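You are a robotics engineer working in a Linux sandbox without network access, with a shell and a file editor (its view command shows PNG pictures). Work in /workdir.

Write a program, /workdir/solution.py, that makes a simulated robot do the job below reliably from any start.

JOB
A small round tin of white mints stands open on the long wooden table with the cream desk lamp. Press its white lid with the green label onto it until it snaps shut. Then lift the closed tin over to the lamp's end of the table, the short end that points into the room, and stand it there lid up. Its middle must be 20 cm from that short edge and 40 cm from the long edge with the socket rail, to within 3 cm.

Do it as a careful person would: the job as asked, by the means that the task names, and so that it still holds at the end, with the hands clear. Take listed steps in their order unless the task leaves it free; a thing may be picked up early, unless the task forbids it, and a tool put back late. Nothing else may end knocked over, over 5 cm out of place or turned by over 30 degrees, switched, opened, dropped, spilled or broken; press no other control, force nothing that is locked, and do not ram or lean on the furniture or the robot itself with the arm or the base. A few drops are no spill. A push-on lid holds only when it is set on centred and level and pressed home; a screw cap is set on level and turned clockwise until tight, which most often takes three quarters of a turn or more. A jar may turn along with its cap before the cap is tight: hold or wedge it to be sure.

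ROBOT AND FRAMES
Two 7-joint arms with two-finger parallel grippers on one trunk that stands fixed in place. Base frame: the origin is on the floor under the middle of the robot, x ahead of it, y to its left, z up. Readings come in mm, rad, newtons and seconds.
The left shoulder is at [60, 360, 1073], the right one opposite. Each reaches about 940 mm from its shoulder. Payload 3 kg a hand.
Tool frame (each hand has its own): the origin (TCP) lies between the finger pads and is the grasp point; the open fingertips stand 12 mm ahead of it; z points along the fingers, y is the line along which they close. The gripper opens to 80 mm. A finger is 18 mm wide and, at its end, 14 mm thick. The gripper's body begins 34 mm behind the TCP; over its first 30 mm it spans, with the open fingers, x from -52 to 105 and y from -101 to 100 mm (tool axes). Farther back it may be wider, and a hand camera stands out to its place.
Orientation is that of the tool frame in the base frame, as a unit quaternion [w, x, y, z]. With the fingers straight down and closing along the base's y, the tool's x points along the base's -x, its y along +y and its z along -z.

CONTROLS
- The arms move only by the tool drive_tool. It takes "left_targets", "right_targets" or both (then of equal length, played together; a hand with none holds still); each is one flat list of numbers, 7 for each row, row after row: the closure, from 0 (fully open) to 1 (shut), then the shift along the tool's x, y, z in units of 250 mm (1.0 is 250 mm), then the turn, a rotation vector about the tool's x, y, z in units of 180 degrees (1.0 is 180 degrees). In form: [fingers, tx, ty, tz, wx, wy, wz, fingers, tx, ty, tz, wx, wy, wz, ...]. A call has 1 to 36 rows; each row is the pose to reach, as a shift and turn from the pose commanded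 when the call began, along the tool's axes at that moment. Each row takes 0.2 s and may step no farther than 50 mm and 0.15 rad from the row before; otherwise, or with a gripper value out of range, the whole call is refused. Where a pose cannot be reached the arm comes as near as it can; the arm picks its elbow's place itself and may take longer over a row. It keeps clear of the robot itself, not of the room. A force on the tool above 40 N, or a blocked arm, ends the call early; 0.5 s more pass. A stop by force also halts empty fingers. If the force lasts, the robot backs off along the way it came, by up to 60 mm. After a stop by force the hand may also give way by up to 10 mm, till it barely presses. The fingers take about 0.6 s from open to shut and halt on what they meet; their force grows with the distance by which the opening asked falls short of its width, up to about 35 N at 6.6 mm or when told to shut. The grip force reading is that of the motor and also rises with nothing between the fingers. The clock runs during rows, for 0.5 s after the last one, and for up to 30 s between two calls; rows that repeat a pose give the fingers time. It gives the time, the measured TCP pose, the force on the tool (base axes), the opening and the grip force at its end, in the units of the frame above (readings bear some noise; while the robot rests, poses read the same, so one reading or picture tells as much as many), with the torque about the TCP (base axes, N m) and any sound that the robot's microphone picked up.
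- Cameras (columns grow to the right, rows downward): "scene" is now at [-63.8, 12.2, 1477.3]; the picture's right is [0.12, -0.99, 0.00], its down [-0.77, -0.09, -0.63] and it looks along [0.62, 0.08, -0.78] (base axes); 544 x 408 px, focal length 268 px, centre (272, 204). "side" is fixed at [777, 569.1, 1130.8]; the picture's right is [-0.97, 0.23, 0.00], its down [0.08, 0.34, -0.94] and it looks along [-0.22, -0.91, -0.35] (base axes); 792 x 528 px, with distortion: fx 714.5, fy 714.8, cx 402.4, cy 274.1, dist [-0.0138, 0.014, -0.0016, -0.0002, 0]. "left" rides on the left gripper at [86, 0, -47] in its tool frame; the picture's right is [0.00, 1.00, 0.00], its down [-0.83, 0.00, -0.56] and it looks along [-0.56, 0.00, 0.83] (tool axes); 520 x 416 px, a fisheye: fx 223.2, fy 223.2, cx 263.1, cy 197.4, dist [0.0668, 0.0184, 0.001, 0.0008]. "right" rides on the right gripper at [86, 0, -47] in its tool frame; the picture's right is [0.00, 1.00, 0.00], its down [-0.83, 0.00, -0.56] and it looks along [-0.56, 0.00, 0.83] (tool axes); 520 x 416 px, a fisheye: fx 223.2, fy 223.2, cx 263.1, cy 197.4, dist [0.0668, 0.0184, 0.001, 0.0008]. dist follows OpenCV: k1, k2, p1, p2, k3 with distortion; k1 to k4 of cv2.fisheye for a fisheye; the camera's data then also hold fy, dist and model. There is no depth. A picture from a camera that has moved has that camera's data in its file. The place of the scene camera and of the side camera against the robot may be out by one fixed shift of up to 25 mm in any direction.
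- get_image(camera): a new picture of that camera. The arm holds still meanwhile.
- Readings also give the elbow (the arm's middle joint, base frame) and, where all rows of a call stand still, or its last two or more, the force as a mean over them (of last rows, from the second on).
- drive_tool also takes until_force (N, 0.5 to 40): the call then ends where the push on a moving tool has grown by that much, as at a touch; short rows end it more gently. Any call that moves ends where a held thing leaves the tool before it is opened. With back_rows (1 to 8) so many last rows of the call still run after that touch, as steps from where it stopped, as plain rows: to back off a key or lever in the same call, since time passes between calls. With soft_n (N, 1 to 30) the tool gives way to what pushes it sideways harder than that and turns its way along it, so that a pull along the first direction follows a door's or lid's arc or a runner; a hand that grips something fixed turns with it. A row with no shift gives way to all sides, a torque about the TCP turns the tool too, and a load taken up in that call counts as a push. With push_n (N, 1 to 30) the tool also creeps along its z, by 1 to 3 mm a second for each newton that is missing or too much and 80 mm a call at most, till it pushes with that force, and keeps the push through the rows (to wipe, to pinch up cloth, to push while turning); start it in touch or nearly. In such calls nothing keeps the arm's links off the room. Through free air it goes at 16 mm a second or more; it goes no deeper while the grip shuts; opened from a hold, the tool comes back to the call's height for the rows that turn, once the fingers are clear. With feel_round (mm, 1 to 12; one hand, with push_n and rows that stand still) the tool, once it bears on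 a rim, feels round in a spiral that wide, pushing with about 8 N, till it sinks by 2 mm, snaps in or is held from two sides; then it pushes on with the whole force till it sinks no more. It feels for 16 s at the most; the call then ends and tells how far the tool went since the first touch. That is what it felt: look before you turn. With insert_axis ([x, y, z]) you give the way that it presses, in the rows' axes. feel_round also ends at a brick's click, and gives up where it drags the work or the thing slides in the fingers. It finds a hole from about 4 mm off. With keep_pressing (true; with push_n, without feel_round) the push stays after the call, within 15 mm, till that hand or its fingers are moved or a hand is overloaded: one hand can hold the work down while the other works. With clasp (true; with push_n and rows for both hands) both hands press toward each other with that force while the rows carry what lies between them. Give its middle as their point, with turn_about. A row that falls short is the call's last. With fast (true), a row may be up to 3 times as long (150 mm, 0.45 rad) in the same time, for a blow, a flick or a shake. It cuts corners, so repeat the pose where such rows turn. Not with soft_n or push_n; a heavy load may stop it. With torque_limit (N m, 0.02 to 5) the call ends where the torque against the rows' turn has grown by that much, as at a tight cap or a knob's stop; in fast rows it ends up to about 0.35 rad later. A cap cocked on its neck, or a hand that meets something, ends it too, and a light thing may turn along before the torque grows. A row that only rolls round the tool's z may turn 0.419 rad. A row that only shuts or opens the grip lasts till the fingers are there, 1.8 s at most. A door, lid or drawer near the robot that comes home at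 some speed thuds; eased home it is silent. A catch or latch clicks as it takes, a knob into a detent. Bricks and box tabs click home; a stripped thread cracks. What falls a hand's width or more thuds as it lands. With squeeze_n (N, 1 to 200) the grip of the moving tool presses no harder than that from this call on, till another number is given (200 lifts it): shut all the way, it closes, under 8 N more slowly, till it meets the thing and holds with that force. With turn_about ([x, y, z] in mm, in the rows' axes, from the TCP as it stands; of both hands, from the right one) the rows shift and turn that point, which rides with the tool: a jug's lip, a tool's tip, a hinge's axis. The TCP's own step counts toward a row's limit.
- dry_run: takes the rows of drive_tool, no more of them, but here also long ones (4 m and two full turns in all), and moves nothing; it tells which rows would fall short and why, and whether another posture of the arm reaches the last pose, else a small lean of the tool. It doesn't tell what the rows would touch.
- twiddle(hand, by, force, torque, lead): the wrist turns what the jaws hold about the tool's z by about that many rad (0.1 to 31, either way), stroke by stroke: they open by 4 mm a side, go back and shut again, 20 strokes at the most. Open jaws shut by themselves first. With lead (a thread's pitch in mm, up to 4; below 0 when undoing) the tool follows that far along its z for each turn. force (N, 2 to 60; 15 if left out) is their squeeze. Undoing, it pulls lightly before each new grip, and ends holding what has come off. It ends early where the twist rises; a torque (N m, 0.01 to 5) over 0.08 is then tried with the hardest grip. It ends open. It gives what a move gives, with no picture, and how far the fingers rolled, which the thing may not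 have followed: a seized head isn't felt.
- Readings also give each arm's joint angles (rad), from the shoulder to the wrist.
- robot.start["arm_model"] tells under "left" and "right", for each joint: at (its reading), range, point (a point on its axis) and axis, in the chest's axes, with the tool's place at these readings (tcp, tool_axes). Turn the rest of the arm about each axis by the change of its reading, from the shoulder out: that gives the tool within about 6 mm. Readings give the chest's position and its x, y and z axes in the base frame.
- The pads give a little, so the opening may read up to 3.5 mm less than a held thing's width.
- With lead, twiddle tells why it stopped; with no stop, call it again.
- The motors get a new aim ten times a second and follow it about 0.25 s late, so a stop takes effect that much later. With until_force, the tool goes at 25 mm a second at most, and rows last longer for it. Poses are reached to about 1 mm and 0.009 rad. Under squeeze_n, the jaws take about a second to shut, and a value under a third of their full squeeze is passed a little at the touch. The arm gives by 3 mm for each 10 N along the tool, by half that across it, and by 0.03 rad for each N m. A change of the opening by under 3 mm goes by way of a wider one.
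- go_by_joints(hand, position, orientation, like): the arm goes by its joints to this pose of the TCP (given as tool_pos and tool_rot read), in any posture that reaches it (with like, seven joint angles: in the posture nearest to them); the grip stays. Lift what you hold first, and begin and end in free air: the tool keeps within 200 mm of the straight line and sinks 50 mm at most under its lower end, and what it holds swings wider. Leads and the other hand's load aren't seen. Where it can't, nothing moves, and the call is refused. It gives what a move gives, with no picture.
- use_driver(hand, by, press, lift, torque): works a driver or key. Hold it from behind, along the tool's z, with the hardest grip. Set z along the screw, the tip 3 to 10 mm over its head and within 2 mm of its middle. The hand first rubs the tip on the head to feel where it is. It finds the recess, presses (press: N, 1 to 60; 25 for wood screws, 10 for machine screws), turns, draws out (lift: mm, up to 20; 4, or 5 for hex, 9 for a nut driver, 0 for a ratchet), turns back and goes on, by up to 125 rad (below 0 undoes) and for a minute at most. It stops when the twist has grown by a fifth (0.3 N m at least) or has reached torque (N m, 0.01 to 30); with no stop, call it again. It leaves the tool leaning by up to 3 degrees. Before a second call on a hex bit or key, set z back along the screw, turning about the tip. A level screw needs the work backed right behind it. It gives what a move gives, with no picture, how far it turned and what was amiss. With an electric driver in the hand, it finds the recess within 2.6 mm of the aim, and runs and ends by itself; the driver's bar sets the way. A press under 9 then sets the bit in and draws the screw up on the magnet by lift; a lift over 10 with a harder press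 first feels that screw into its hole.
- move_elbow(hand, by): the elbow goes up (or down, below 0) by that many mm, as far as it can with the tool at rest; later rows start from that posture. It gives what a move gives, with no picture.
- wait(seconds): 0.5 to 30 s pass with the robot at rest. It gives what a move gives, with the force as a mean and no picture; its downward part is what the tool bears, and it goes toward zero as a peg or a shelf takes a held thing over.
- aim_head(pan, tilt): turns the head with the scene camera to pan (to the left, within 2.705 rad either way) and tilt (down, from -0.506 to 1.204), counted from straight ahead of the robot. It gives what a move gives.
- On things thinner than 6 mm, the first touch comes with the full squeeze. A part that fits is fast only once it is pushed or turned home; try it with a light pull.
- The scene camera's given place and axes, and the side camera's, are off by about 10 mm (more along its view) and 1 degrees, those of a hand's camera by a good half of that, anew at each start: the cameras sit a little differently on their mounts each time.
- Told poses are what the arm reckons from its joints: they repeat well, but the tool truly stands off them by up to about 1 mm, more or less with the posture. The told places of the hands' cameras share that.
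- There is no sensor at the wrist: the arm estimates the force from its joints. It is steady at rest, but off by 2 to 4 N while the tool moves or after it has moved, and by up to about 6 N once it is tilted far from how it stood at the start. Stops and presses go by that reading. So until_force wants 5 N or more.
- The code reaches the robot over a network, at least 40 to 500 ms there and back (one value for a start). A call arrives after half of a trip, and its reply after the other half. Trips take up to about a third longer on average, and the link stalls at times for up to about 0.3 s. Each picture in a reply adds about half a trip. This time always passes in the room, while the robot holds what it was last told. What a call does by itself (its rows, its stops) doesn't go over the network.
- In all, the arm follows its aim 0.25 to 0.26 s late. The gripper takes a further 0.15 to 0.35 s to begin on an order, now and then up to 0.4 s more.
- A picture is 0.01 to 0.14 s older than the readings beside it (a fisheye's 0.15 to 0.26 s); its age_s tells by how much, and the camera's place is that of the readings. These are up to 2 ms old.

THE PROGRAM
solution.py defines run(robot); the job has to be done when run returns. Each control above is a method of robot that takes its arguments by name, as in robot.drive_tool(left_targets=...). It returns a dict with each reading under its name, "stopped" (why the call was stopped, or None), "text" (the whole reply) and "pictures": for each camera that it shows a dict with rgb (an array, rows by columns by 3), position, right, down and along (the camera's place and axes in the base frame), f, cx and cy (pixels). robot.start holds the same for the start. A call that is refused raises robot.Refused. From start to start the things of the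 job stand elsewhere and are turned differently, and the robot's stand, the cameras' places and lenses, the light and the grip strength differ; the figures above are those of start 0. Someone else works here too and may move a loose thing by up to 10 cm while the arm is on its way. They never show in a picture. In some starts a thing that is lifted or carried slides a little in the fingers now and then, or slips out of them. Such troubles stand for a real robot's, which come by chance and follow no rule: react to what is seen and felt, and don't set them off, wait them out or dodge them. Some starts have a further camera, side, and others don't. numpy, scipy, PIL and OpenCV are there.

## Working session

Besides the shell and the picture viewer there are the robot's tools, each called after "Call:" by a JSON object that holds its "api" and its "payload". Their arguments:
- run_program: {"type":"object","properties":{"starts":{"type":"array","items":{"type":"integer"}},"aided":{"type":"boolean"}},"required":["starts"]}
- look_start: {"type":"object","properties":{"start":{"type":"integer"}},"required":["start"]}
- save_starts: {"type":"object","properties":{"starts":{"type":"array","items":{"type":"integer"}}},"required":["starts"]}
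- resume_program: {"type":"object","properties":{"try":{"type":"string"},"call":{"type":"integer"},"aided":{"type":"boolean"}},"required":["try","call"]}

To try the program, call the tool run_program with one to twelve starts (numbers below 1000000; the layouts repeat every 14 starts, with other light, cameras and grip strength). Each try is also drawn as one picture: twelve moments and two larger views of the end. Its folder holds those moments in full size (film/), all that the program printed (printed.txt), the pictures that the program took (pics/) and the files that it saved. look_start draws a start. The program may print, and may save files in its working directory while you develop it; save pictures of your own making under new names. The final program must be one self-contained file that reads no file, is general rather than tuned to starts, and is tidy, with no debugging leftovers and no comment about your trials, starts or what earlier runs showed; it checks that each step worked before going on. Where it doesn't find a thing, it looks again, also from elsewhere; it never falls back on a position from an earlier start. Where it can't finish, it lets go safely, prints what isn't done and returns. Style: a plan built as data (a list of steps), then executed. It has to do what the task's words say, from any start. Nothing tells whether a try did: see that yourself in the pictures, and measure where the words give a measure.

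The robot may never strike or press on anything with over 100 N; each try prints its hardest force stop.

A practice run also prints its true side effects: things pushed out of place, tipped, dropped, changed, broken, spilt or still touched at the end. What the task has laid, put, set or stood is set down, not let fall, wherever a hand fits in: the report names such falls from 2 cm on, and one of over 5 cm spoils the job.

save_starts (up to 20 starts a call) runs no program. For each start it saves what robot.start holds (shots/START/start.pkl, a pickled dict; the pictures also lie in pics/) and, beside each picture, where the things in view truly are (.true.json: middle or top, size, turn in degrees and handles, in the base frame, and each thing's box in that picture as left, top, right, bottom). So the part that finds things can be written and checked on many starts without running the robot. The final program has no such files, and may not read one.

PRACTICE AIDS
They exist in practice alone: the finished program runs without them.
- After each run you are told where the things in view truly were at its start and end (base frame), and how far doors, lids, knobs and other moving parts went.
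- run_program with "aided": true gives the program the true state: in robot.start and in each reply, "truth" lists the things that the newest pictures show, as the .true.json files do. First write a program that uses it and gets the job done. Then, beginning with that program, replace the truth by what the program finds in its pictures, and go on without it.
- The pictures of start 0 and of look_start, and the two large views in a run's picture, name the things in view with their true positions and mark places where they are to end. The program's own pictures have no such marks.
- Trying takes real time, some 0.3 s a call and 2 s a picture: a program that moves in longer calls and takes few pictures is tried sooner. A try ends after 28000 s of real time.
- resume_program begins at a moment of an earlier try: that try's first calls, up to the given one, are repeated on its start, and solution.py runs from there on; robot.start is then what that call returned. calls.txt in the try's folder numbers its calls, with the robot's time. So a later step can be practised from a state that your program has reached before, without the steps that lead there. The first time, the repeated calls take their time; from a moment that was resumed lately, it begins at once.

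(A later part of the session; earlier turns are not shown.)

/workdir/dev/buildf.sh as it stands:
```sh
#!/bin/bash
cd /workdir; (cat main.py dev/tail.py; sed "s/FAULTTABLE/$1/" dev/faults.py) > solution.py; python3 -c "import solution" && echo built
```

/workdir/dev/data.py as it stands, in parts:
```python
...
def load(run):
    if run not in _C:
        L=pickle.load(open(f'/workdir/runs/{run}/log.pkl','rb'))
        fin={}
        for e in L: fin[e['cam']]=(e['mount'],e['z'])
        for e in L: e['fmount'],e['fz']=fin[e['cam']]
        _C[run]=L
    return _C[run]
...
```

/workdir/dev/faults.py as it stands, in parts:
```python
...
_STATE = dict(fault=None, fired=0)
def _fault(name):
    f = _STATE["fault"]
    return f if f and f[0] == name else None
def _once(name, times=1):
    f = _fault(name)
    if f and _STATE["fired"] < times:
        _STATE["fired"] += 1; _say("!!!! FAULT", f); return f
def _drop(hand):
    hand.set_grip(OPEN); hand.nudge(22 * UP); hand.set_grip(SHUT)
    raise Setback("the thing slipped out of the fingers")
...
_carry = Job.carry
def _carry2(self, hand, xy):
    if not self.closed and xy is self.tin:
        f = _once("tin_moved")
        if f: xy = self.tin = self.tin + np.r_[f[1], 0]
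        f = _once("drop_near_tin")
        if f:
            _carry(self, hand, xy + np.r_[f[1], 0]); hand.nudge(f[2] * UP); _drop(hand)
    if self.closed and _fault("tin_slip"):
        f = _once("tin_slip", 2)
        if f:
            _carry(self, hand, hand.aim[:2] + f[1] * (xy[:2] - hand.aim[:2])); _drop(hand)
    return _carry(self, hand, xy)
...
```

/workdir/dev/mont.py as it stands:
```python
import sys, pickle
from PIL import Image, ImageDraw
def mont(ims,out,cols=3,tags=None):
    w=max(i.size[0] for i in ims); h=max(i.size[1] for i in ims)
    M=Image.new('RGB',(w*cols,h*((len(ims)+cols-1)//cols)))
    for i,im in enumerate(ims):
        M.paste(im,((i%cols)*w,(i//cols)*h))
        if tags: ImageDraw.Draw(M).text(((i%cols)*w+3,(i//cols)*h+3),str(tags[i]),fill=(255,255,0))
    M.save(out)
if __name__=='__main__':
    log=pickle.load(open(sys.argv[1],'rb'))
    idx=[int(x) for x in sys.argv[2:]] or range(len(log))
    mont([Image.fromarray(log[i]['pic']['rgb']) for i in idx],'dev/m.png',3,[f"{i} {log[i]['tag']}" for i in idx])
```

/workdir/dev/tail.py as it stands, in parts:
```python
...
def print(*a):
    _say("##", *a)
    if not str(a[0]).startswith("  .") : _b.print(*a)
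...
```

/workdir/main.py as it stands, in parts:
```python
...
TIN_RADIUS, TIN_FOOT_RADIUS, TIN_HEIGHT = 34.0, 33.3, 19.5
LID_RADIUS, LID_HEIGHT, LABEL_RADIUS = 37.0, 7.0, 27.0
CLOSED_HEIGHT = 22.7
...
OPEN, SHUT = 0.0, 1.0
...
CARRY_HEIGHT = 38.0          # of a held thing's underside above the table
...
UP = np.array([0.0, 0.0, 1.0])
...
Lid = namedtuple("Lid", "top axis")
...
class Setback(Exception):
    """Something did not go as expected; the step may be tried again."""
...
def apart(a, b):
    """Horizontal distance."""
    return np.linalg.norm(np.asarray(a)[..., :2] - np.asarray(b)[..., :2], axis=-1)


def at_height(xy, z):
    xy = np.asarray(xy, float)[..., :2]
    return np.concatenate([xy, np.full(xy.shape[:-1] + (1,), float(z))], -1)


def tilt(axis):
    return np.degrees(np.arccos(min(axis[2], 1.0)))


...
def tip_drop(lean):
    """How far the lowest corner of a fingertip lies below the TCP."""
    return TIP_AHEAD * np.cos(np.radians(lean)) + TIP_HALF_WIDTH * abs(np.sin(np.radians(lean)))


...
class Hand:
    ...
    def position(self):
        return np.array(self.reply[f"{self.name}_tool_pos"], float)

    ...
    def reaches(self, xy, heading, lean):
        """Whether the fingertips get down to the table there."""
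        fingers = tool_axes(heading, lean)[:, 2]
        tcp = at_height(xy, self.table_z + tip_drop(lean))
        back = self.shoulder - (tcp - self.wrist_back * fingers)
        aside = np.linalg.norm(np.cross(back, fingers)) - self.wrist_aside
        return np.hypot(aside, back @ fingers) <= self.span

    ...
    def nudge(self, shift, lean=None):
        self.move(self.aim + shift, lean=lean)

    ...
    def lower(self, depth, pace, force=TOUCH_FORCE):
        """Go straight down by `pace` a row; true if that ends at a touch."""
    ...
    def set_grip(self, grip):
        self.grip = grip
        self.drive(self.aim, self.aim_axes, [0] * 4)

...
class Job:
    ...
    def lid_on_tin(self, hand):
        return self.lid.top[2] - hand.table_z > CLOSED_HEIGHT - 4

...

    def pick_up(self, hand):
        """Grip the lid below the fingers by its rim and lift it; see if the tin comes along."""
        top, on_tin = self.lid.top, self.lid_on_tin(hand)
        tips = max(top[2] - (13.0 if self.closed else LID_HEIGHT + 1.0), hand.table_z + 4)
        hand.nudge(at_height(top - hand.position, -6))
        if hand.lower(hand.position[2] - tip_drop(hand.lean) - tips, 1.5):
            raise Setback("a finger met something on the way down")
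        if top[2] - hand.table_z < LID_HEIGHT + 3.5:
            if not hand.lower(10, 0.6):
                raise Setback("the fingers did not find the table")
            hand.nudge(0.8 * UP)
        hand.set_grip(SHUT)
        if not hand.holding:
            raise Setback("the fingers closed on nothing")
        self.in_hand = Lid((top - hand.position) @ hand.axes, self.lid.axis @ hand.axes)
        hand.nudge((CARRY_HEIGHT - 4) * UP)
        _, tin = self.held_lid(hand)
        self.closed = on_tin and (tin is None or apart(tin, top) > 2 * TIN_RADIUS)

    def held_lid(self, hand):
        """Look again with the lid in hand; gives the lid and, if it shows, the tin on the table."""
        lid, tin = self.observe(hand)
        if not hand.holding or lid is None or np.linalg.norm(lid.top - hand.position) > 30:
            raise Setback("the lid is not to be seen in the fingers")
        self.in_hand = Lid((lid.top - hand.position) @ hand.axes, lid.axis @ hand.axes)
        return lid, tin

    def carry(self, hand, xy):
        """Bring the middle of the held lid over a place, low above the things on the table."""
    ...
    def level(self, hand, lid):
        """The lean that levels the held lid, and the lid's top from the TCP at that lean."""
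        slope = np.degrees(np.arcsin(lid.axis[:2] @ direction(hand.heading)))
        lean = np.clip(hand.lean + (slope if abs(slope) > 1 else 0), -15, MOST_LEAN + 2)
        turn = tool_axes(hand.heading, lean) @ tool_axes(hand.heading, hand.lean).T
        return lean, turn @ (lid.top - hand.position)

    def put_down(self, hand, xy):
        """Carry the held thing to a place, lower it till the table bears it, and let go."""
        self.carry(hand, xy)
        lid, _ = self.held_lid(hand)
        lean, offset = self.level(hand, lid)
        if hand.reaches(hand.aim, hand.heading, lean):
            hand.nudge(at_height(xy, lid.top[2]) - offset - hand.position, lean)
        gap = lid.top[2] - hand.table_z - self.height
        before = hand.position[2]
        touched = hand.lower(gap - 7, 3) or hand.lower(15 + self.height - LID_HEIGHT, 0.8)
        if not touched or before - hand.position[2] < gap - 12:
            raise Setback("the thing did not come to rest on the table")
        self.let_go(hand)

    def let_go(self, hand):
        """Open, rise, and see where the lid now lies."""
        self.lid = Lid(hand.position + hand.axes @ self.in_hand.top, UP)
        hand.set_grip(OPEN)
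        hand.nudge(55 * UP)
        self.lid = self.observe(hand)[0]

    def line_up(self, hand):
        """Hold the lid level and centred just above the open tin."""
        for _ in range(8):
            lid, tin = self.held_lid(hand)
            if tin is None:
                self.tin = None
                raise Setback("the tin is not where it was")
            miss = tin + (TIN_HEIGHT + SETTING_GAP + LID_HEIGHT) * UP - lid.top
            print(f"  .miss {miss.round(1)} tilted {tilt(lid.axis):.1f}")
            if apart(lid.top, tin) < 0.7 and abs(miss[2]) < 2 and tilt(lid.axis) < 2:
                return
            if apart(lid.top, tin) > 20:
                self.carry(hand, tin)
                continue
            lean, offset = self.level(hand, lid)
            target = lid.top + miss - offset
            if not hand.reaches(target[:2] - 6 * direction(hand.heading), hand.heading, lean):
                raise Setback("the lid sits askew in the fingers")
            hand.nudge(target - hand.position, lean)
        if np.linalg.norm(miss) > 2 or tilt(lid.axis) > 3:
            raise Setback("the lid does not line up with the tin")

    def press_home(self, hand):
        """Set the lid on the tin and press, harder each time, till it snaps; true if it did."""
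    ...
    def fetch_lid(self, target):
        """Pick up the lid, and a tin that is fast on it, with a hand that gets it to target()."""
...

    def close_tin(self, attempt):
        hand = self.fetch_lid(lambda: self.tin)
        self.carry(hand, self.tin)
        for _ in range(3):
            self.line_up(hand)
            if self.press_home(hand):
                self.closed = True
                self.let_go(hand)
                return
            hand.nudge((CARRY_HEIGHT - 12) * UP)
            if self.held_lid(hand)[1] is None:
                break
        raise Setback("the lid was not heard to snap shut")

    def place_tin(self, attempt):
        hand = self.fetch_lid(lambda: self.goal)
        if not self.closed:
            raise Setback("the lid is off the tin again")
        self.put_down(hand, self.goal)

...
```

```bash
cd /workdir/runs; for s in 30 33 36 41 34; do echo == $s; awk '/press the lid/{f=1} /stand the closed/{f=0} f' 010_start$s/debug.txt | cut -c1-175 | sed 's/until_force/uf/; s/np.float64//g; s/stopped in row.*force on.*/TOUCH/' | grep -v "^ *[0-9.]* [rl] [0-9]* g 0.0 {} " | head -60; done
```

```text
== 30
  69.9 ## press the lid onto the tin till it snaps
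  69.9 !!!! FAULT ('lid_moved', (70, -70))
  75.9    pic 14 (0.3s) lid ([777.8, -281.3, 757.0], 0.3) ([778.0, -283.0, 753.0], [750.0, 757.0], 0) | tin None ([576.0, 37.0, 760.0], [750.0, 769.0], 0)
  81.5    pic 15 (0.3s) lid ([777.9, -281.4, 757.1], 0.1) ([778.0, -283.0, 753.0], [750.0, 757.0], 0) | tin None ([576.0, 37.0, 760.0], [750.0, 769.0], 0)
  84.2    pic 16 (0.2s) lid ([777.7, -281.7, 757.1], 0.0) ([778.0, -283.0, 753.0], [750.0, 757.0], 0) | tin None ([576.0, 37.0, 760.0], [750.0, 769.0], 0)
  87.6 r 7 g 0.0 {'uf': 6.0} [777.3, -281.7, 766.2] F [-0.7, -0.6, -1.0] o 80.0  
  90.6 r 17 g 0.0 {'uf': 6.0} [777.5, -281.7, 761.8] F [-2.4, -0.4, 0.2] o 80.0 TOUCH
  93.4 r 4 g 1.0 {} [777.5, -281.9, 762.8] F [-0.6, -1.4, -0.1] o 74.0  
  94.6 r 3 g 1.0 {} [777.1, -281.7, 796.3] F [-1.8, -0.7, -0.6] o 74.0  
  95.7    pic 17 (0.2s) lid ([777.5, -280.4, 791.1], 0.1) ([778.0, -282.0, 787.0], [784.0, 791.0], 0) | tin None ([576.0, 37.0, 760.0], [750.0, 769.0], 0)
  99.5 r 23 g 1.0 {} [654.5, -86.0, 799.2] F [-1.6, 0.3, -0.7] o 0.0 stopped in row 15 (right hand): the held thing left the tool; the commanded pose is now the measured one 
  99.5 ##   setback: the thing slipped out of the fingers
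 100.7 r 3 g 1.0 {} [655.8, -88.6, 820.4] F [-1.7, -0.3, -0.1] o 0.0  
 105.4    pic 18 (0.2s) lid ([716.3, -182.0, 756.4], 0.3) ([716.0, -183.0, 753.0], [750.0, 757.0], 0) | tin [574.6, 38.6, 750.5] ([576.0, 37.0, 760.0], [750.0, 769.0], 0)
 105.4 ## press the lid onto the tin till it snaps
 112.4    pic 19 (0.3s) lid ([716.2, -182.5, 757.2], 0.1) ([716.0, -183.0, 753.0], [750.0, 757.0], 0) | tin None ([576.0, 37.0, 760.0], [750.0, 769.0], 0)
 115.2    pic 20 (0.2s) lid ([716.4, -182.2, 757.0], 0.1) ([716.0, -183.0, 753.0], [750.0, 757.0], 0) | tin None ([576.0, 37.0, 760.0], [750.0, 769.0], 0)
 118.3 r 6 g 0.0 {'uf': 6.0} [716.7, -182.1, 767.0] F [-0.7, -1.5, -0.1] o 79.8  
 121.8 r 17 g 0.0 {'uf': 6.0} [716.9, -181.7, 761.8] F [-1.6, -1.0, -0.4] o 79.8 TOUCH
 124.7 r 4 g 1.0 {} [716.8, -182.8, 762.7] F [-0.2, -0.7, -0.5] o 73.8  
 125.8 r 3 g 1.0 {} [716.7, -182.7, 796.0] F [-1.6, 0.1, -0.9] o 73.8  
 127.0    pic 21 (0.2s) lid ([716.8, -181.1, 790.7], 0.0) ([717.0, -182.0, 787.0], [783.0, 790.0], 0) | tin None ([576.0, 37.0, 760.0], [750.0, 769.0], 0)
 133.1 r 26 g 1.0 {} [577.4, 37.1, 800.5] F [-0.9, 0.6, -1.3] o 73.8  
 134.2    pic 22 (0.1s) lid ([577.3, 38.1, 795.2], 0.4) ([578.0, 37.0, 791.0], [787.0, 795.0], 0) | tin [575.0, 38.1, 750.5] ([576.0, 37.0, 760.0], [750.0, 769.0], 0)
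 134.2 ##   .miss [-2.3 -0.1 -9.2] tilted 0.4
 135.5 r 2 g 1.0 {} [575.1, 36.6, 791.3] F [-1.6, -0.5, 0.4] o 73.8  
 136.6    pic 23 (0.1s) lid ([574.6, 37.8, 785.9], 0.4) ([575.0, 36.0, 782.0], [778.0, 786.0], 0) | tin [574.8, 38.0, 750.5] ([576.0, 37.0, 760.0], [750.0, 769.0], 0)
 136.6 ##   .miss [0.2 0.2 0.1] tilted 0.4
 140.7 r 21 g 1.0 {'uf': 6.0} [575.4, 37.7, 779.6] F [-1.1, -0.9, 0.1] o 73.8 TOUCH
 141.8    pic 24 (0.1s) lid ([575.1, 38.8, 774.3], 0.1) ([576.0, 37.0, 770.0], [767.0, 774.0], 0) | tin [574.8, 38.5, 750.5] ([576.0, 37.0, 760.0], [750.0, 769.0], 0)
 141.8 ##   .seated [ 0.3  0.4 23.9] tilted 0.1
 144.4 r 20 g 1.0 {'uf': 20.0} [576.0, 37.4, 778.4] F [-0.3, -0.5, 2.6] o 73.8 TOUCH
 148.6    pic 25 (0.3s) lid ([575.4, 38.8, 773.1], 0.1) ([576.0, 37.0, 769.0], [766.0, 773.0], 0) | tin None ([576.0, 37.0, 760.0], [750.0, 769.0], 0)
== 33
  68.2 ## press the lid onto the tin till it snaps
  73.5    pic 14 (0.3s) lid ([849.6, -211.7, 757.3], 0.1) ([849.0, -212.0, 753.0], [750.0, 757.0], 0) | tin None ([575.0, 29.0, 760.0], [750.0, 769.0], 0)
  76.0    pic 15 (0.2s) lid ([849.7, -211.6, 757.6], 0.2) ([849.0, -212.0, 753.0], [750.0, 757.0], 0) | tin None ([575.0, 29.0, 760.0], [750.0, 769.0], 0)
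  79.1 r 6 g 0.0 {'uf': 6.0} [850.5, -211.4, 767.5] F [0.1, -0.5, 0.4] o 80.1  
  82.9 r 17 g 0.0 {'uf': 6.0} [850.1, -211.8, 762.9] F [-0.2, -0.6, -0.3] o 80.1 TOUCH
  85.5 r 4 g 1.0 {} [850.6, -211.3, 764.1] F [0.6, -0.2, 1.4] o 73.8  
  86.7 r 3 g 1.0 {} [850.2, -211.3, 797.4] F [1.0, 0.2, -0.7] o 73.8  
  87.7    pic 16 (0.2s) lid ([849.5, -211.3, 790.8], 0.1) ([848.0, -212.0, 787.0], [783.0, 790.0], 0) | tin None ([575.0, 29.0, 760.0], [750.0, 769.0], 0)
  87.7 !!!! FAULT ('drop_near_tin', (14, 0), 0)
  93.0 r 22 g 1.0 {} [590.6, 29.1, 801.6] F [-0.4, 1.3, 0.3] o 73.8  
  94.0 r 2 g 1.0 {} [590.6, 29.0, 801.4] F [-0.3, 1.2, 0.2] o 73.8  
  98.7 r 4 g 1.0 {} [590.7, 28.9, 823.5] F [-0.4, 0.9, 0.3] o 0.0  
  98.7 ##   setback: the thing slipped out of the fingers
 103.1    pic 17 (0.2s) lid ([591.1, 28.3, 775.7], 7.3) ([590.0, 28.0, 771.0], [761.0, 782.0], 7) | tin [575.6, 28.6, 750.7] ([575.0, 29.0, 760.0], [750.0, 769.0], 0)
 103.1 ## press the lid onto the tin till it snaps
 113.1    pic 18 (0.2s) lid ([589.8, 27.4, 776.1], 7.5) ([590.0, 28.0, 771.0], [761.0, 782.0], 7) | tin [573.7, 28.1, 751.5] ([575.0, 29.0, 760.0], [750.0, 769.0], 0)
 115.6    pic 19 (0.1s) lid ([589.9, 27.3, 776.3], 7.4) ([590.0, 28.0, 771.0], [761.0, 782.0], 7) | tin [574.0, 28.2, 751.5] ([575.0, 29.0, 760.0], [750.0, 769.0], 0)
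 119.4 l 10 g 0.0 {'uf': 6.0} [590.6, 27.4, 779.0] F [-0.4, -0.5, 1.0] o 80.1  
 121.2 l 4 g 1.0 {} [590.6, 27.2, 779.1] F [-0.4, -0.6, 1.0] o 72.6  
 122.3 l 3 g 1.0 {} [590.0, 27.5, 813.9] F [-0.3, -0.1, -0.1] o 72.6  
 123.4    pic 20 (0.1s) lid ([589.1, 26.9, 811.1], 7.9) ([589.0, 28.0, 806.0], [796.0, 817.0], 8) | tin [573.8, 27.9, 751.5] ([575.0, 29.0, 760.0], [750.0, 769.0], 0)
 124.6 l 2 g 1.0 {} [589.8, 27.7, 799.4] F [-0.2, 0.7, 0.2] o 72.6  
 126.9 l 8 g 1.0 {} [576.7, 27.9, 800.0] F [0.0, 0.0, -0.3] o 72.6  
 128.0    pic 21 (0.1s) lid ([575.9, 27.8, 797.2], 7.7) ([576.0, 29.0, 792.0], [782.0, 803.0], 8) | tin [574.0, 28.0, 751.5] ([575.0, 29.0, 760.0], [750.0, 769.0], 0)
 128.0 ##   .miss [ -1.9   0.2 -10.3] tilted 7.7
 129.4 l 3 g 1.0 {} [573.9, 28.4, 789.5] F [0.1, 1.1, 0.9] o 72.6  
 130.4    pic 22 (0.1s) lid ([573.1, 27.6, 787.3], 0.3) ([574.0, 29.0, 782.0], [778.0, 786.0], 0) | tin [574.2, 28.1, 751.5] ([575.0, 29.0, 760.0], [750.0, 769.0], 0)
 130.4 ##   .miss [ 1.1  0.5 -0.3] tilted 0.3
 131.6 l 2 g 1.0 {} [575.1, 28.3, 789.0] F [0.4, 1.1, 0.0] o 72.6  
 132.7    pic 23 (0.1s) lid ([574.3, 27.9, 786.3], 0.3) ([575.0, 29.0, 781.0], [777.0, 785.0], 0) | tin [574.2, 28.2, 751.5] ([575.0, 29.0, 760.0], [750.0, 769.0], 0)
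 132.7 ##   .miss [-0.2  0.4  0.6] tilted 0.3
 136.7 l 21 g 1.0 {'uf': 6.0} [575.8, 28.4, 777.9] F [-0.2, 0.7, 1.3] o 72.6 TOUCH
 137.7    pic 24 (0.1s) lid ([575.3, 27.9, 775.4], 0.2) ([576.0, 29.0, 770.0], [766.0, 774.0], 0) | tin [575.1, 27.6, 751.5] ([576.0, 29.0, 760.0], [750.0, 770.0], 0)
 137.7 ##   .seated [ 0.2  0.3 23.9] tilted 0.2
 140.3 l 20 g 1.0 {'uf': 20.0} [576.1, 28.1, 776.8] F [-0.1, 0.2, 2.3] o 72.6 TOUCH
 144.3    pic 25 (0.3s) lid ([574.7, 27.8, 774.2], 0.1) ([575.0, 29.0, 769.0], [766.0, 773.0], 0) | tin None ([575.0, 29.0, 760.0], [750.0, 769.0], 0)
== 36
  70.9 ## press the lid onto the tin till it snaps
  76.4    pic 14 (0.3s) lid ([814.6, -248.3, 757.6], 0.1) ([813.0, -247.0, 753.0], [750.0, 757.0], 0) | tin None ([595.0, -49.0, 760.0], [750.0, 769.0], 0)
  79.2    pic 15 (0.2s) lid ([814.3, -248.3, 757.2], 0.2) ([813.0, -247.0, 753.0], [750.0, 757.0], 0) | tin None ([595.0, -49.0, 760.0], [750.0, 769.0], 0)
  82.6 r 7 g 0.0 {'uf': 6.0} [814.2, -248.5, 766.4] F [0.1, -0.2, 1.2] o 80.0  
  86.3 r 17 g 0.0 {'uf': 6.0} [814.8, -248.3, 762.2] F [-0.5, -0.8, 0.6] o 80.0 TOUCH
  89.1 r 4 g 1.0 {} [813.8, -248.7, 762.9] F [-0.4, 0.2, -0.4] o 74.0  
  90.3 r 3 g 1.0 {} [813.9, -248.6, 796.6] F [0.1, 0.6, -0.7] o 74.0  
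  91.4    pic 16 (0.2s) lid ([814.9, -249.1, 791.2], 0.2) ([814.0, -248.0, 787.0], [784.0, 791.0], 0) | tin None ([595.0, -49.0, 760.0], [750.0, 769.0], 0)
  91.4 !!!! FAULT ('drop_near_tin', (0, 48), 0)
  94.9 r 20 g 1.0 {} [686.2, -102.7, 799.5] F [-1.4, 1.1, 0.1] o 0.0 stopped in row 13 (right hand): the held thing left the tool; the commanded pose is now the measured one 
  94.9 ##   setback: the thing slipped out of the fingers
  96.1 r 3 g 1.0 {} [687.4, -104.8, 819.4] F [-0.2, -0.9, -1.3] o 0.0  
 100.8    pic 17 (0.2s) lid ([760.9, -187.8, 757.6], 0.3) ([760.0, -187.0, 753.0], [750.0, 757.0], 0) | tin [596.2, -49.5, 750.4] ([595.0, -49.0, 760.0], [750.0, 769.0], 0)
 100.8 ## press the lid onto the tin till it snaps
 106.1    pic 18 (0.2s) lid ([760.8, -188.2, 757.6], 0.1) ([760.0, -187.0, 753.0], [750.0, 757.0], 0) | tin None ([595.0, -49.0, 760.0], [750.0, 769.0], 0)
 108.9    pic 19 (0.2s) lid ([760.8, -188.2, 757.6], 0.2) ([760.0, -187.0, 753.0], [750.0, 757.0], 0) | tin None ([595.0, -49.0, 760.0], [750.0, 769.0], 0)
 112.1 r 6 g 0.0 {'uf': 6.0} [760.6, -188.5, 766.4] F [-0.2, 0.5, 1.2] o 80.0  
 115.5 r 17 g 0.0 {'uf': 6.0} [760.5, -188.3, 762.1] F [-1.0, -0.7, 0.0] o 80.0 TOUCH
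 118.3 r 4 g 1.0 {} [761.0, -188.3, 762.8] F [-0.4, 0.1, 0.1] o 73.6  
 119.5 r 3 g 1.0 {} [760.5, -188.4, 796.6] F [-0.1, -0.2, -1.3] o 73.6  
 120.7    pic 20 (0.2s) lid ([760.9, -189.2, 791.8], 0.1) ([760.0, -188.0, 788.0], [784.0, 791.0], 0) | tin None ([595.0, -49.0, 760.0], [750.0, 769.0], 0)
 124.4 r 14 g 1.0 {} [596.5, -50.9, 800.2] F [0.9, 0.1, 0.3] o 73.6  
 125.5    pic 21 (0.1s) lid ([597.2, -52.0, 796.0], 0.2) ([596.0, -51.0, 792.0], [788.0, 795.0], 0) | tin [596.2, -49.8, 750.4] ([595.0, -49.0, 760.0], [750.0, 769.0], 0)
 125.5 ##   .miss [ -1.    2.1 -10. ] tilted 0.2
 126.8 r 2 g 1.0 {} [596.1, -48.5, 790.4] F [0.9, -0.7, -0.1] o 73.6  
 127.9    pic 22 (0.1s) lid ([596.5, -49.6, 786.0], 0.2) ([595.0, -49.0, 782.0], [778.0, 785.0], 0) | tin [596.0, -49.5, 750.4] ([595.0, -49.0, 760.0], [750.0, 769.0], 0)
 127.9 ##   .miss [-0.5  0.1 -0. ] tilted 0.2
 132.1 r 21 g 1.0 {'uf': 6.0} [596.1, -48.5, 778.8] F [-0.1, -0.3, 0.9] o 73.6 TOUCH
 133.2    pic 23 (0.1s) lid ([596.5, -49.5, 774.5], 0.2) ([595.0, -49.0, 770.0], [767.0, 774.0], 0) | tin [596.4, -49.0, 750.4] ([595.0, -48.0, 760.0], [750.0, 770.0], 0)
 133.2 ##   .seated [ 0.1 -0.5 24.1] tilted 0.2
 136.1 r 20 g 1.0 {'uf': 20.0} [596.6, -48.6, 775.5] F [-1.5, -1.3, 2.4] o 73.6 TOUCH
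 140.1    pic 24 (0.3s) lid ([596.2, -49.9, 773.6], 0.1) ([595.0, -49.0, 769.0], [766.0, 773.0], 0) | tin None ([595.0, -49.0, 760.0], [750.0, 769.0], 0)
== 41
  77.1 ## press the lid onto the tin till it snaps
  83.2    pic 14 (0.3s) lid ([813.8, -246.4, 758.0], 0.1) ([813.0, -247.0, 753.0], [750.0, 757.0], 0) | tin None ([655.0, 40.0, 760.0], [750.0, 769.0], 0)
  86.4    pic 15 (0.2s) lid ([813.5, -246.3, 758.1], 0.1) ([813.0, -247.0, 753.0], [750.0, 757.0], 0) | tin None ([655.0, 40.0, 760.0], [750.0, 769.0], 0)
  90.0 r 6 g 0.0 {'uf': 6.0} [813.6, -245.8, 766.8] F [-0.3, -0.9, -0.8] o 80.0  
  93.7 r 17 g 0.0 {'uf': 6.0} [814.3, -245.6, 762.4] F [-0.1, -0.4, -1.4] o 80.0 TOUCH
  96.8 r 4 g 1.0 {} [814.3, -245.6, 762.9] F [0.5, -1.6, -1.2] o 73.6  
  98.1 r 3 g 1.0 {} [813.9, -245.7, 797.4] F [0.4, -0.9, -1.8] o 73.6  
  99.3    pic 16 (0.2s) lid ([813.8, -244.8, 792.3], 0.1) ([813.0, -246.0, 788.0], [784.0, 791.0], 0) | tin None ([655.0, 40.0, 760.0], [750.0, 769.0], 0)
 104.7 r 20 g 1.0 {} [656.5, 41.2, 801.1] F [1.5, -0.9, -1.3] o 73.6  
 106.0    pic 17 (0.1s) lid ([656.4, 41.6, 796.3], 0.2) ([656.0, 40.0, 792.0], [788.0, 795.0], 0) | tin [655.6, 41.3, 751.7] ([655.0, 40.0, 760.0], [750.0, 769.0], 0)
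 106.0 ##   .miss [-0.8 -0.3 -9.1] tilted 0.2
 107.5 r 2 g 1.0 {} [655.3, 40.1, 792.1] F [0.8, -1.3, -0.7] o 73.6  
 108.8    pic 18 (0.1s) lid ([654.7, 41.0, 787.4], 0.3) ([655.0, 40.0, 783.0], [779.0, 786.0], 0) | tin [655.3, 41.3, 751.7] ([655.0, 40.0, 760.0], [750.0, 769.0], 0)
 108.8 ##   .miss [ 0.5  0.3 -0.2] tilted 0.3
 108.8 !!!! FAULT ('off_centre', (3.5, 2))
 110.3 r 2 g 1.0 {} [658.4, 42.6, 792.2] F [0.4, -0.7, -1.8] o 73.6  
 114.3 r 21 g 1.0 {'uf': 6.0} [659.7, 43.2, 781.2] F [0.4, -0.3, 1.0] o 73.2 TOUCH
 115.6    pic 19 (0.1s) lid ([659.6, 44.2, 776.6], 4.2) ([659.0, 42.0, 772.0], [764.0, 779.0], 4) | tin [655.6, 42.1, 751.7] ([656.0, 41.0, 760.0], [750.0, 770.0], 0)
 115.6 ##   .seated [ 4.   2.2 24.8] tilted 4.2
 117.3 r 3 g 1.0 {} [658.2, 42.5, 806.7] F [0.3, -0.2, -2.4] o 73.2  
 118.6    pic 20 (0.1s) lid ([658.1, 43.5, 802.2], 4.2) ([658.0, 42.0, 797.0], [790.0, 805.0], 4) | tin [653.8, 41.0, 751.7] ([654.0, 40.0, 760.0], [750.0, 769.0], 0)
 120.4    pic 21 (0.1s) lid ([658.0, 43.5, 802.3], 4.3) ([658.0, 42.0, 797.0], [790.0, 805.0], 4) | tin [653.8, 41.0, 751.7] ([654.0, 40.0, 760.0], [750.0, 769.0], 0)
 120.4 ##   .miss [ -4.3  -2.5 -15. ] tilted 4.3
 122.0 r 2 g 1.0 {} [654.5, 40.0, 791.3] F [0.0, -1.0, -0.8] o 73.2  
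 123.2    pic 22 (0.1s) lid ([654.6, 41.3, 786.7], 0.5) ([654.0, 40.0, 782.0], [778.0, 786.0], 1) | tin [654.1, 41.2, 751.7] ([654.0, 40.0, 760.0], [750.0, 769.0], 0)
 123.2 ##   .miss [-0.6 -0.1  0.5] tilted 0.5
 128.1 r 21 g 1.0 {'uf': 6.0} [654.8, 40.3, 779.7] F [-0.4, -0.7, -0.5] o 73.2 TOUCH
 129.3    pic 23 (0.1s) lid ([654.9, 41.6, 775.0], 0.3) ([655.0, 40.0, 770.0], [766.0, 774.0], 0) | tin [654.0, 41.2, 751.7] ([654.0, 40.0, 760.0], [750.0, 770.0], 0)
 129.3 ##   .seated [ 0.9  0.3 23.2] tilted 0.3
 132.8 r 20 g 1.0 {'uf': 20.0} [655.5, 40.3, 776.6] F [-0.3, -0.1, 0.0] o 72.8 TOUCH
 137.2    pic 24 (0.2s) lid ([654.0, 41.1, 773.9], 0.1) ([654.0, 40.0, 769.0], [766.0, 773.0], 0) | tin None ([654.0, 40.0, 760.0], [750.0, 769.0], 0)
== 34
  93.2 ## press the lid onto the tin till it snaps
 100.7    pic 17 (0.3s) lid ([814.2, -246.8, 757.0], 0.1) ([813.0, -247.0, 753.0], [750.0, 757.0], 0) | tin None ([553.0, -138.0, 760.0], [750.0, 769.0], 0)
 104.2    pic 18 (0.2s) lid ([814.1, -246.6, 757.1], 0.0) ([813.0, -247.0, 753.0], [750.0, 757.0], 0) | tin None ([553.0, -138.0, 760.0], [750.0, 769.0], 0)
 104.2 !!!! FAULT ('askew', 10)
 108.2 r 6 g 0.0 {'uf': 6.0} [824.0, -244.9, 767.6] F [-2.1, 0.9, 1.5] o 79.9  
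 111.8 r 17 g 0.0 {'uf': 6.0} [823.7, -245.2, 762.2] F [-1.5, 1.2, 1.1] o 79.9 TOUCH
 115.0 r 4 g 1.0 {} [823.8, -245.1, 762.8] F [-1.6, 1.6, 1.2] o 72.9  
 116.5 r 3 g 1.0 {} [823.5, -245.0, 797.5] F [-0.7, 0.7, 1.2] o 72.9  
 117.8    pic 19 (0.2s) lid ([813.5, -246.2, 791.2], 0.1) ([813.0, -247.0, 788.0], [784.0, 791.0], 0) | tin None ([553.0, -138.0, 760.0], [750.0, 769.0], 0)
 122.9 r 18 g 1.0 {} [562.2, -133.6, 801.1] F [-0.5, 0.4, 0.5] o 72.9  
 124.2    pic 20 (0.1s) lid ([553.2, -137.8, 795.5], 0.2) ([553.0, -139.0, 792.0], [788.0, 795.0], 0) | tin [553.2, -138.1, 750.4] ([553.0, -138.0, 760.0], [750.0, 769.0], 0)
 124.2 ##   .miss [-0.  -0.3 -9.6] tilted 0.2
 125.9 r 2 g 1.0 {} [562.1, -134.2, 791.0] F [-1.2, 2.2, 1.4] o 72.9  
 127.3    pic 21 (0.1s) lid ([553.1, -138.1, 785.5], 0.2) ([552.0, -139.0, 782.0], [778.0, 785.0], 0) | tin [553.2, -138.1, 750.4] ([553.0, -138.0, 760.0], [750.0, 769.0], 0)
 127.3 ##   .miss [0.1 0.1 0.4] tilted 0.2
 131.8 r 21 g 1.0 {'uf': 6.0} [562.1, -134.2, 779.8] F [-1.1, 1.6, 1.0] o 72.9 TOUCH
 133.1    pic 22 (0.1s) lid ([553.1, -138.5, 774.1], 0.2) ([553.0, -139.0, 770.0], [767.0, 774.0], 0) | tin None ([552.0, -139.0, 760.0], [750.0, 770.0], 0)
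 133.1 ##   .seated [-0.1 -0.5 23.7] tilted 0.2
 136.1 r 20 g 1.0 {'uf': 20.0} [563.1, -134.1, 778.5] F [0.6, 1.0, 2.1] o 72.9 TOUCH
 140.7    pic 23 (0.3s) lid ([553.3, -138.3, 772.8], 0.1) ([552.0, -139.0, 769.0], [766.0, 773.0], 0) | tin None ([552.0, -139.0, 760.0], [750.0, 769.0], 0)
```

```bash
cd /workdir; cat > dev/e9.py <<'EOF'
import pickle, glob, sys, numpy as np
for d in sorted(glob.glob("runs/*")):
    if int(d[5:8]) < int(sys.argv[1]): continue
    try: L = pickle.load(open(d + "/log.pkl", "rb"))
    except Exception: continue
    first, out = {}, {}
    gripped = False
    for e in L:
        gripped |= e.get("grip", 0) > 0
        for n, t in e["truth"].items():
            if n in ("mint", "disc tray", "music disc") or "centre" not in t: continue
            if gripped and n.startswith("mint tin"): continue
            c = np.array(t["centre"]); first.setdefault(n, c)
            if np.linalg.norm(c - first[n]) > 8 and n not in out: out[n] = (e["time"], first[n].tolist(), c.tolist())
    if out: print(d, out)
print("names", sorted(first))
EOF
python3 dev/e9.py 5 | cut -c1-300 | head -30; sed -n 1,200p runs/010_start34/debug.txt | awk '/find the tin/{f=1} /press the lid/{f=0} f' | cut -c1-200
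```

```text
  73.4 ## find the tin and its lid
  77.8 r 7 g 0.0 {} [657.8, -19.0, 940.9] F [-1.0, 0.9, -0.1] o 79.9  
  79.1    pic 13 (0.3s) lid ([816.1, -248.3, 754.6], 0.6) ([813.0, -247.0, 753.0], [750.0, 757.0], 0) | tin None ([553.0, -138.0, 760.0], [750.0, 769.0], 0)
  82.3 r 9 g 0.0 {} [786.0, -215.3, 940.1] F [-1.7, 2.1, 0.2] o 79.9  
  83.6    pic 14 (0.2s) lid ([814.1, -246.8, 756.1], 0.2) ([813.0, -247.0, 753.0], [750.0, 757.0], 0) | tin None ([553.0, -138.0, 760.0], [750.0, 769.0], 0)
  87.2 r 10 g 0.0 {} [687.2, 31.3, 940.6] F [-2.4, 0.7, -0.8] o 79.9  
  88.5    pic 15 (0.8s) lid None ([813.0, -247.0, 753.0], [750.0, 757.0], 0) | tin None ([553.0, -138.0, 760.0], [750.0, 769.0], 0)
  91.9 r 7 g 0.0 {} [522.5, 15.6, 940.5] F [0.7, 1.5, 0.4] o 79.9  
  93.2    pic 16 (0.5s) lid None ([813.0, -247.0, 753.0], [750.0, 757.0], 0) | tin [553.1, -137.6, 750.4] ([553.0, -138.0, 760.0], [750.0, 769.0], 0)Traceback (most recent call last):
  File "/workdir/dev/e9.py", line 14, in <module>
    if np.linalg.norm(c - first[n]) > 8 and n not in out: out[n] = (e["time"], first[n].tolist(), c.tolist())
                                                                    ~^^^^^^^^
KeyError: 'time'
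```

```bash
cd /workdir; sed -i 's/e\["time"\]/e.get("time")/' dev/e9.py; python3 dev/e9.py 5 | cut -c1-300 | head -30; cat dev/data.py
```

```text
runs/005_start0 {'mint tin lid': (None, [849.0, -283.0, 753.0], [849.0, -283.0, 794.0])}
runs/005_start12 {'mint tin lid': (None, [813.0, -247.0, 753.0], [813.0, -247.0, 793.0])}
runs/005_start3 {'mint tin': (None, [670.0, -83.0, 760.0], [672.0, -81.0, 799.0])}
runs/005_start9 {'mint tin lid': (None, [813.0, -247.0, 753.0], [813.0, -246.0, 793.0])}
names ['desk lamp', 'desk lamp cord', 'desk lamp plug', 'disc player', 'disc player next key', 'disc player play key', 'disc player stop key', 'lamp switch', 'marker pen', 'mint tin', 'mint tin lid', 'session card']
import sys, pickle, glob, numpy as np
sys.path.insert(0,'/workdir'); sys.path.insert(0,'/workdir/dev')
import main as M
from mont import mont
from PIL import Image
_C={}
def load(run):
    if run not in _C:
        L=pickle.load(open(f'/workdir/runs/{run}/log.pkl','rb'))
        fin={}
        for e in L: fin[e['cam']]=(e['mount'],e['z'])
        for e in L: e['fmount'],e['fz']=fin[e['cam']]
        _C[run]=L
    return _C[run]
def view(e): return M.View(e['pic'],e['tcp'],e['axes'],e['opening'],e['fmount'])
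def runs(pat='0[0-9][0-9]_start*',first=6):
    return [p.split('/')[-2] for p in sorted(glob.glob(f'/workdir/runs/{pat}/log.pkl')) if int(p.split('/')[-2][:3])>=first]
def show(items,out='/workdir/dev/m.png',cols=3):
    mont([Image.fromarray(load(r)[i]['pic']['rgb']) for r,i in items],out,cols,[f'{r} {i}' for r,i in items])
```

```bash
cd /workdir; python3 - <<'EOF'
s = open("main.py").read()
old = s[s.index("    def close_tin(self, attempt):"):s.index("    def place_tin(self, attempt):")]
new = '''    def close_tin(self, attempt):
        """Press the lid home. With no snap heard, lift it to see whether the tin comes along."""
        hand = self.fetch_lid(lambda: self.tin)
        self.carry(hand, self.tin)
        for _ in range(3):
            self.line_up(hand)
            if self.press_home(hand):
                self.closed = True
                self.let_go(hand)
                return
            if self.lift_lid(hand, self.lid.top):
                self.put_down(hand, self.tin)
                return
        raise Setback("the lid does not snap shut")

'''
s = s.replace(old, new)
old = s[s.index("    def pick_up(self, hand):"):s.index("    def held_lid(self, hand):")]
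new = '''    def pick_up(self, hand):
        """Grip the lid below the fingers by its rim, and lift it."""
        top = self.lid.top
        tips = max(top[2] - (13.0 if self.closed else LID_HEIGHT + 1.0), hand.table_z + 4)
        hand.nudge(at_height(top - hand.position, -6))
        if hand.lower(hand.position[2] - tip_drop(hand.lean) - tips, 1.5):
            raise Setback("a finger met something on the way down")
        if top[2] - hand.table_z < LID_HEIGHT + 3.5:
            if not hand.lower(10, 0.6):
                raise Setback("the fingers did not find the table")
            hand.nudge(0.8 * UP)
        hand.set_grip(SHUT)
        if not hand.holding:
            raise Setback("the fingers closed on nothing")
        self.in_hand = Lid((top - hand.position) @ hand.axes, self.lid.axis @ hand.axes)
        self.lift_lid(hand)

    def lift_lid(self, hand):
        """Lift the gripped lid; true if a tin under it comes along, and so is closed."""
        top, squarely_on_tin = self.lid.top, self.lid_on_tin(hand) and tilt(self.lid.axis) < 3
        hand.nudge((CARRY_HEIGHT - 4) * UP)
        _, tin = self.held_lid(hand)
        self.closed = squarely_on_tin and (tin is None or apart(tin, top) > 2 * TIN_RADIUS)
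        return self.closed

'''
s = s.replace(old, new)
s = s.replace("if self.lift_lid(hand, self.lid.top):", "if self.lift_lid(hand):")
s = s.replace('''        lid, _ = self.held_lid(hand)
        lean, offset = self.level(hand, lid)
        if hand.reaches(hand.aim''', '''        lid, tin = self.held_lid(hand)
        if not self.closed and tin is not None and apart(tin, xy) < 100:
            raise Setback("the tin stands in the way")
        lean, offset = self.level(hand, lid)
        if hand.reaches(hand.aim''')
open("main.py", "w").write(s)
EOF
grep -n "def press_home" -A 22 main.py
```

```text
966:    def press_home(self, hand):
967-        """Set the lid on the tin and press, harder each time, till it snaps; true if it did."""
968-        seat = hand.position[2] - (self.lid.top[2] - hand.table_z - CLOSED_HEIGHT)
969-        touched = hand.lower(hand.position[2] - seat + 8, 1.0)
970-        if hand.heard_snap:
971-            return True
972-        if not touched or hand.position[2] > seat + 6:
973-            return False
974-        lid, _ = self.held_lid(hand)
975-        print(f"  .seated {(lid.top - self.tin).round(1)} tilted {tilt(lid.axis):.1f}")
976-        if tilt(lid.axis) > 3 or apart(lid.top, self.tin) > 3:
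977-            return False
978-        rest = hand.aim
979-        for force in PRESS_FORCES:
980-            hand.lower(30, 1.5, force)
981-            if hand.heard_snap:
982-                return True
983-            hand.move(rest)
984-        return False
985-
986-    def fetch_lid(self, target):
987-        """Pick up the lid, and a tin that is fast on it, with a hand that gets it to target()."""
988-        for _ in range(6):
```

```bash
cd /workdir; python3 - <<'EOF'
s = open("main.py").read()
old = s[s.index("    def lift_lid(self, hand):"):s.index("    def held_lid(self, hand):")]
new = '''    def lift_lid(self, hand):
        """Lift the gripped lid; true if a tin under it comes along, and so is closed."""
        top, axis = self.lid
        seated = abs(top[2] - hand.table_z - CLOSED_HEIGHT) < 3 and tilt(axis) < 3
        hand.nudge((CARRY_HEIGHT - 4) * UP)
        _, tin = self.held_lid(hand)
        left_behind = tin is not None and apart(tin, top) < 2 * TIN_RADIUS
        self.closed = (self.closed or seated) and not left_behind
        return self.closed

'''
s = s.replace(old, new)
open("main.py", "w").write(s)
EOF
python3 - <<'EOF'
s = open("/workdir/dev/faults.py").read()
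s = s.replace('''        f = _once("drop_near_tin")
        if f:
            _carry(self, hand, xy + np.r_[f[1], 0]); hand.nudge(f[2] * UP); _drop(hand)''', '''        f = _fault("drop_near_tin") if not _STATE["fired"] else None
        if f:
            _carry(self, hand, xy + np.r_[f[1], 0]); hand.nudge(f[2] * UP); _once("drop_near_tin"); _drop(hand)''')
open("/workdir/dev/faults.py", "w").write(s)
EOF
dev/buildf.sh '{0: ("drop_near_tin", (40, 0), 0), 1: ("drop_near_tin", (-45, 0), 0), 2: ("drop_near_tin", (0, 48), 0), 3: ("drop_near_tin", (28, 10), 0), 4: ("drop_near_tin", (0, 0), -9), 5: ("tin_moved", (0, -100)), 6: ("tin_moved", (60, 80)), 7: ("deaf",), 8: ("drop_near_tin", (0, -58), 0), 10: ("drop_near_tin", (33, -20), 0), 11: ("drop_near_tin", (-20, -25), 0), 13: ("drop_near_tin", (5, 3), -5)}'
```

```text
built
```

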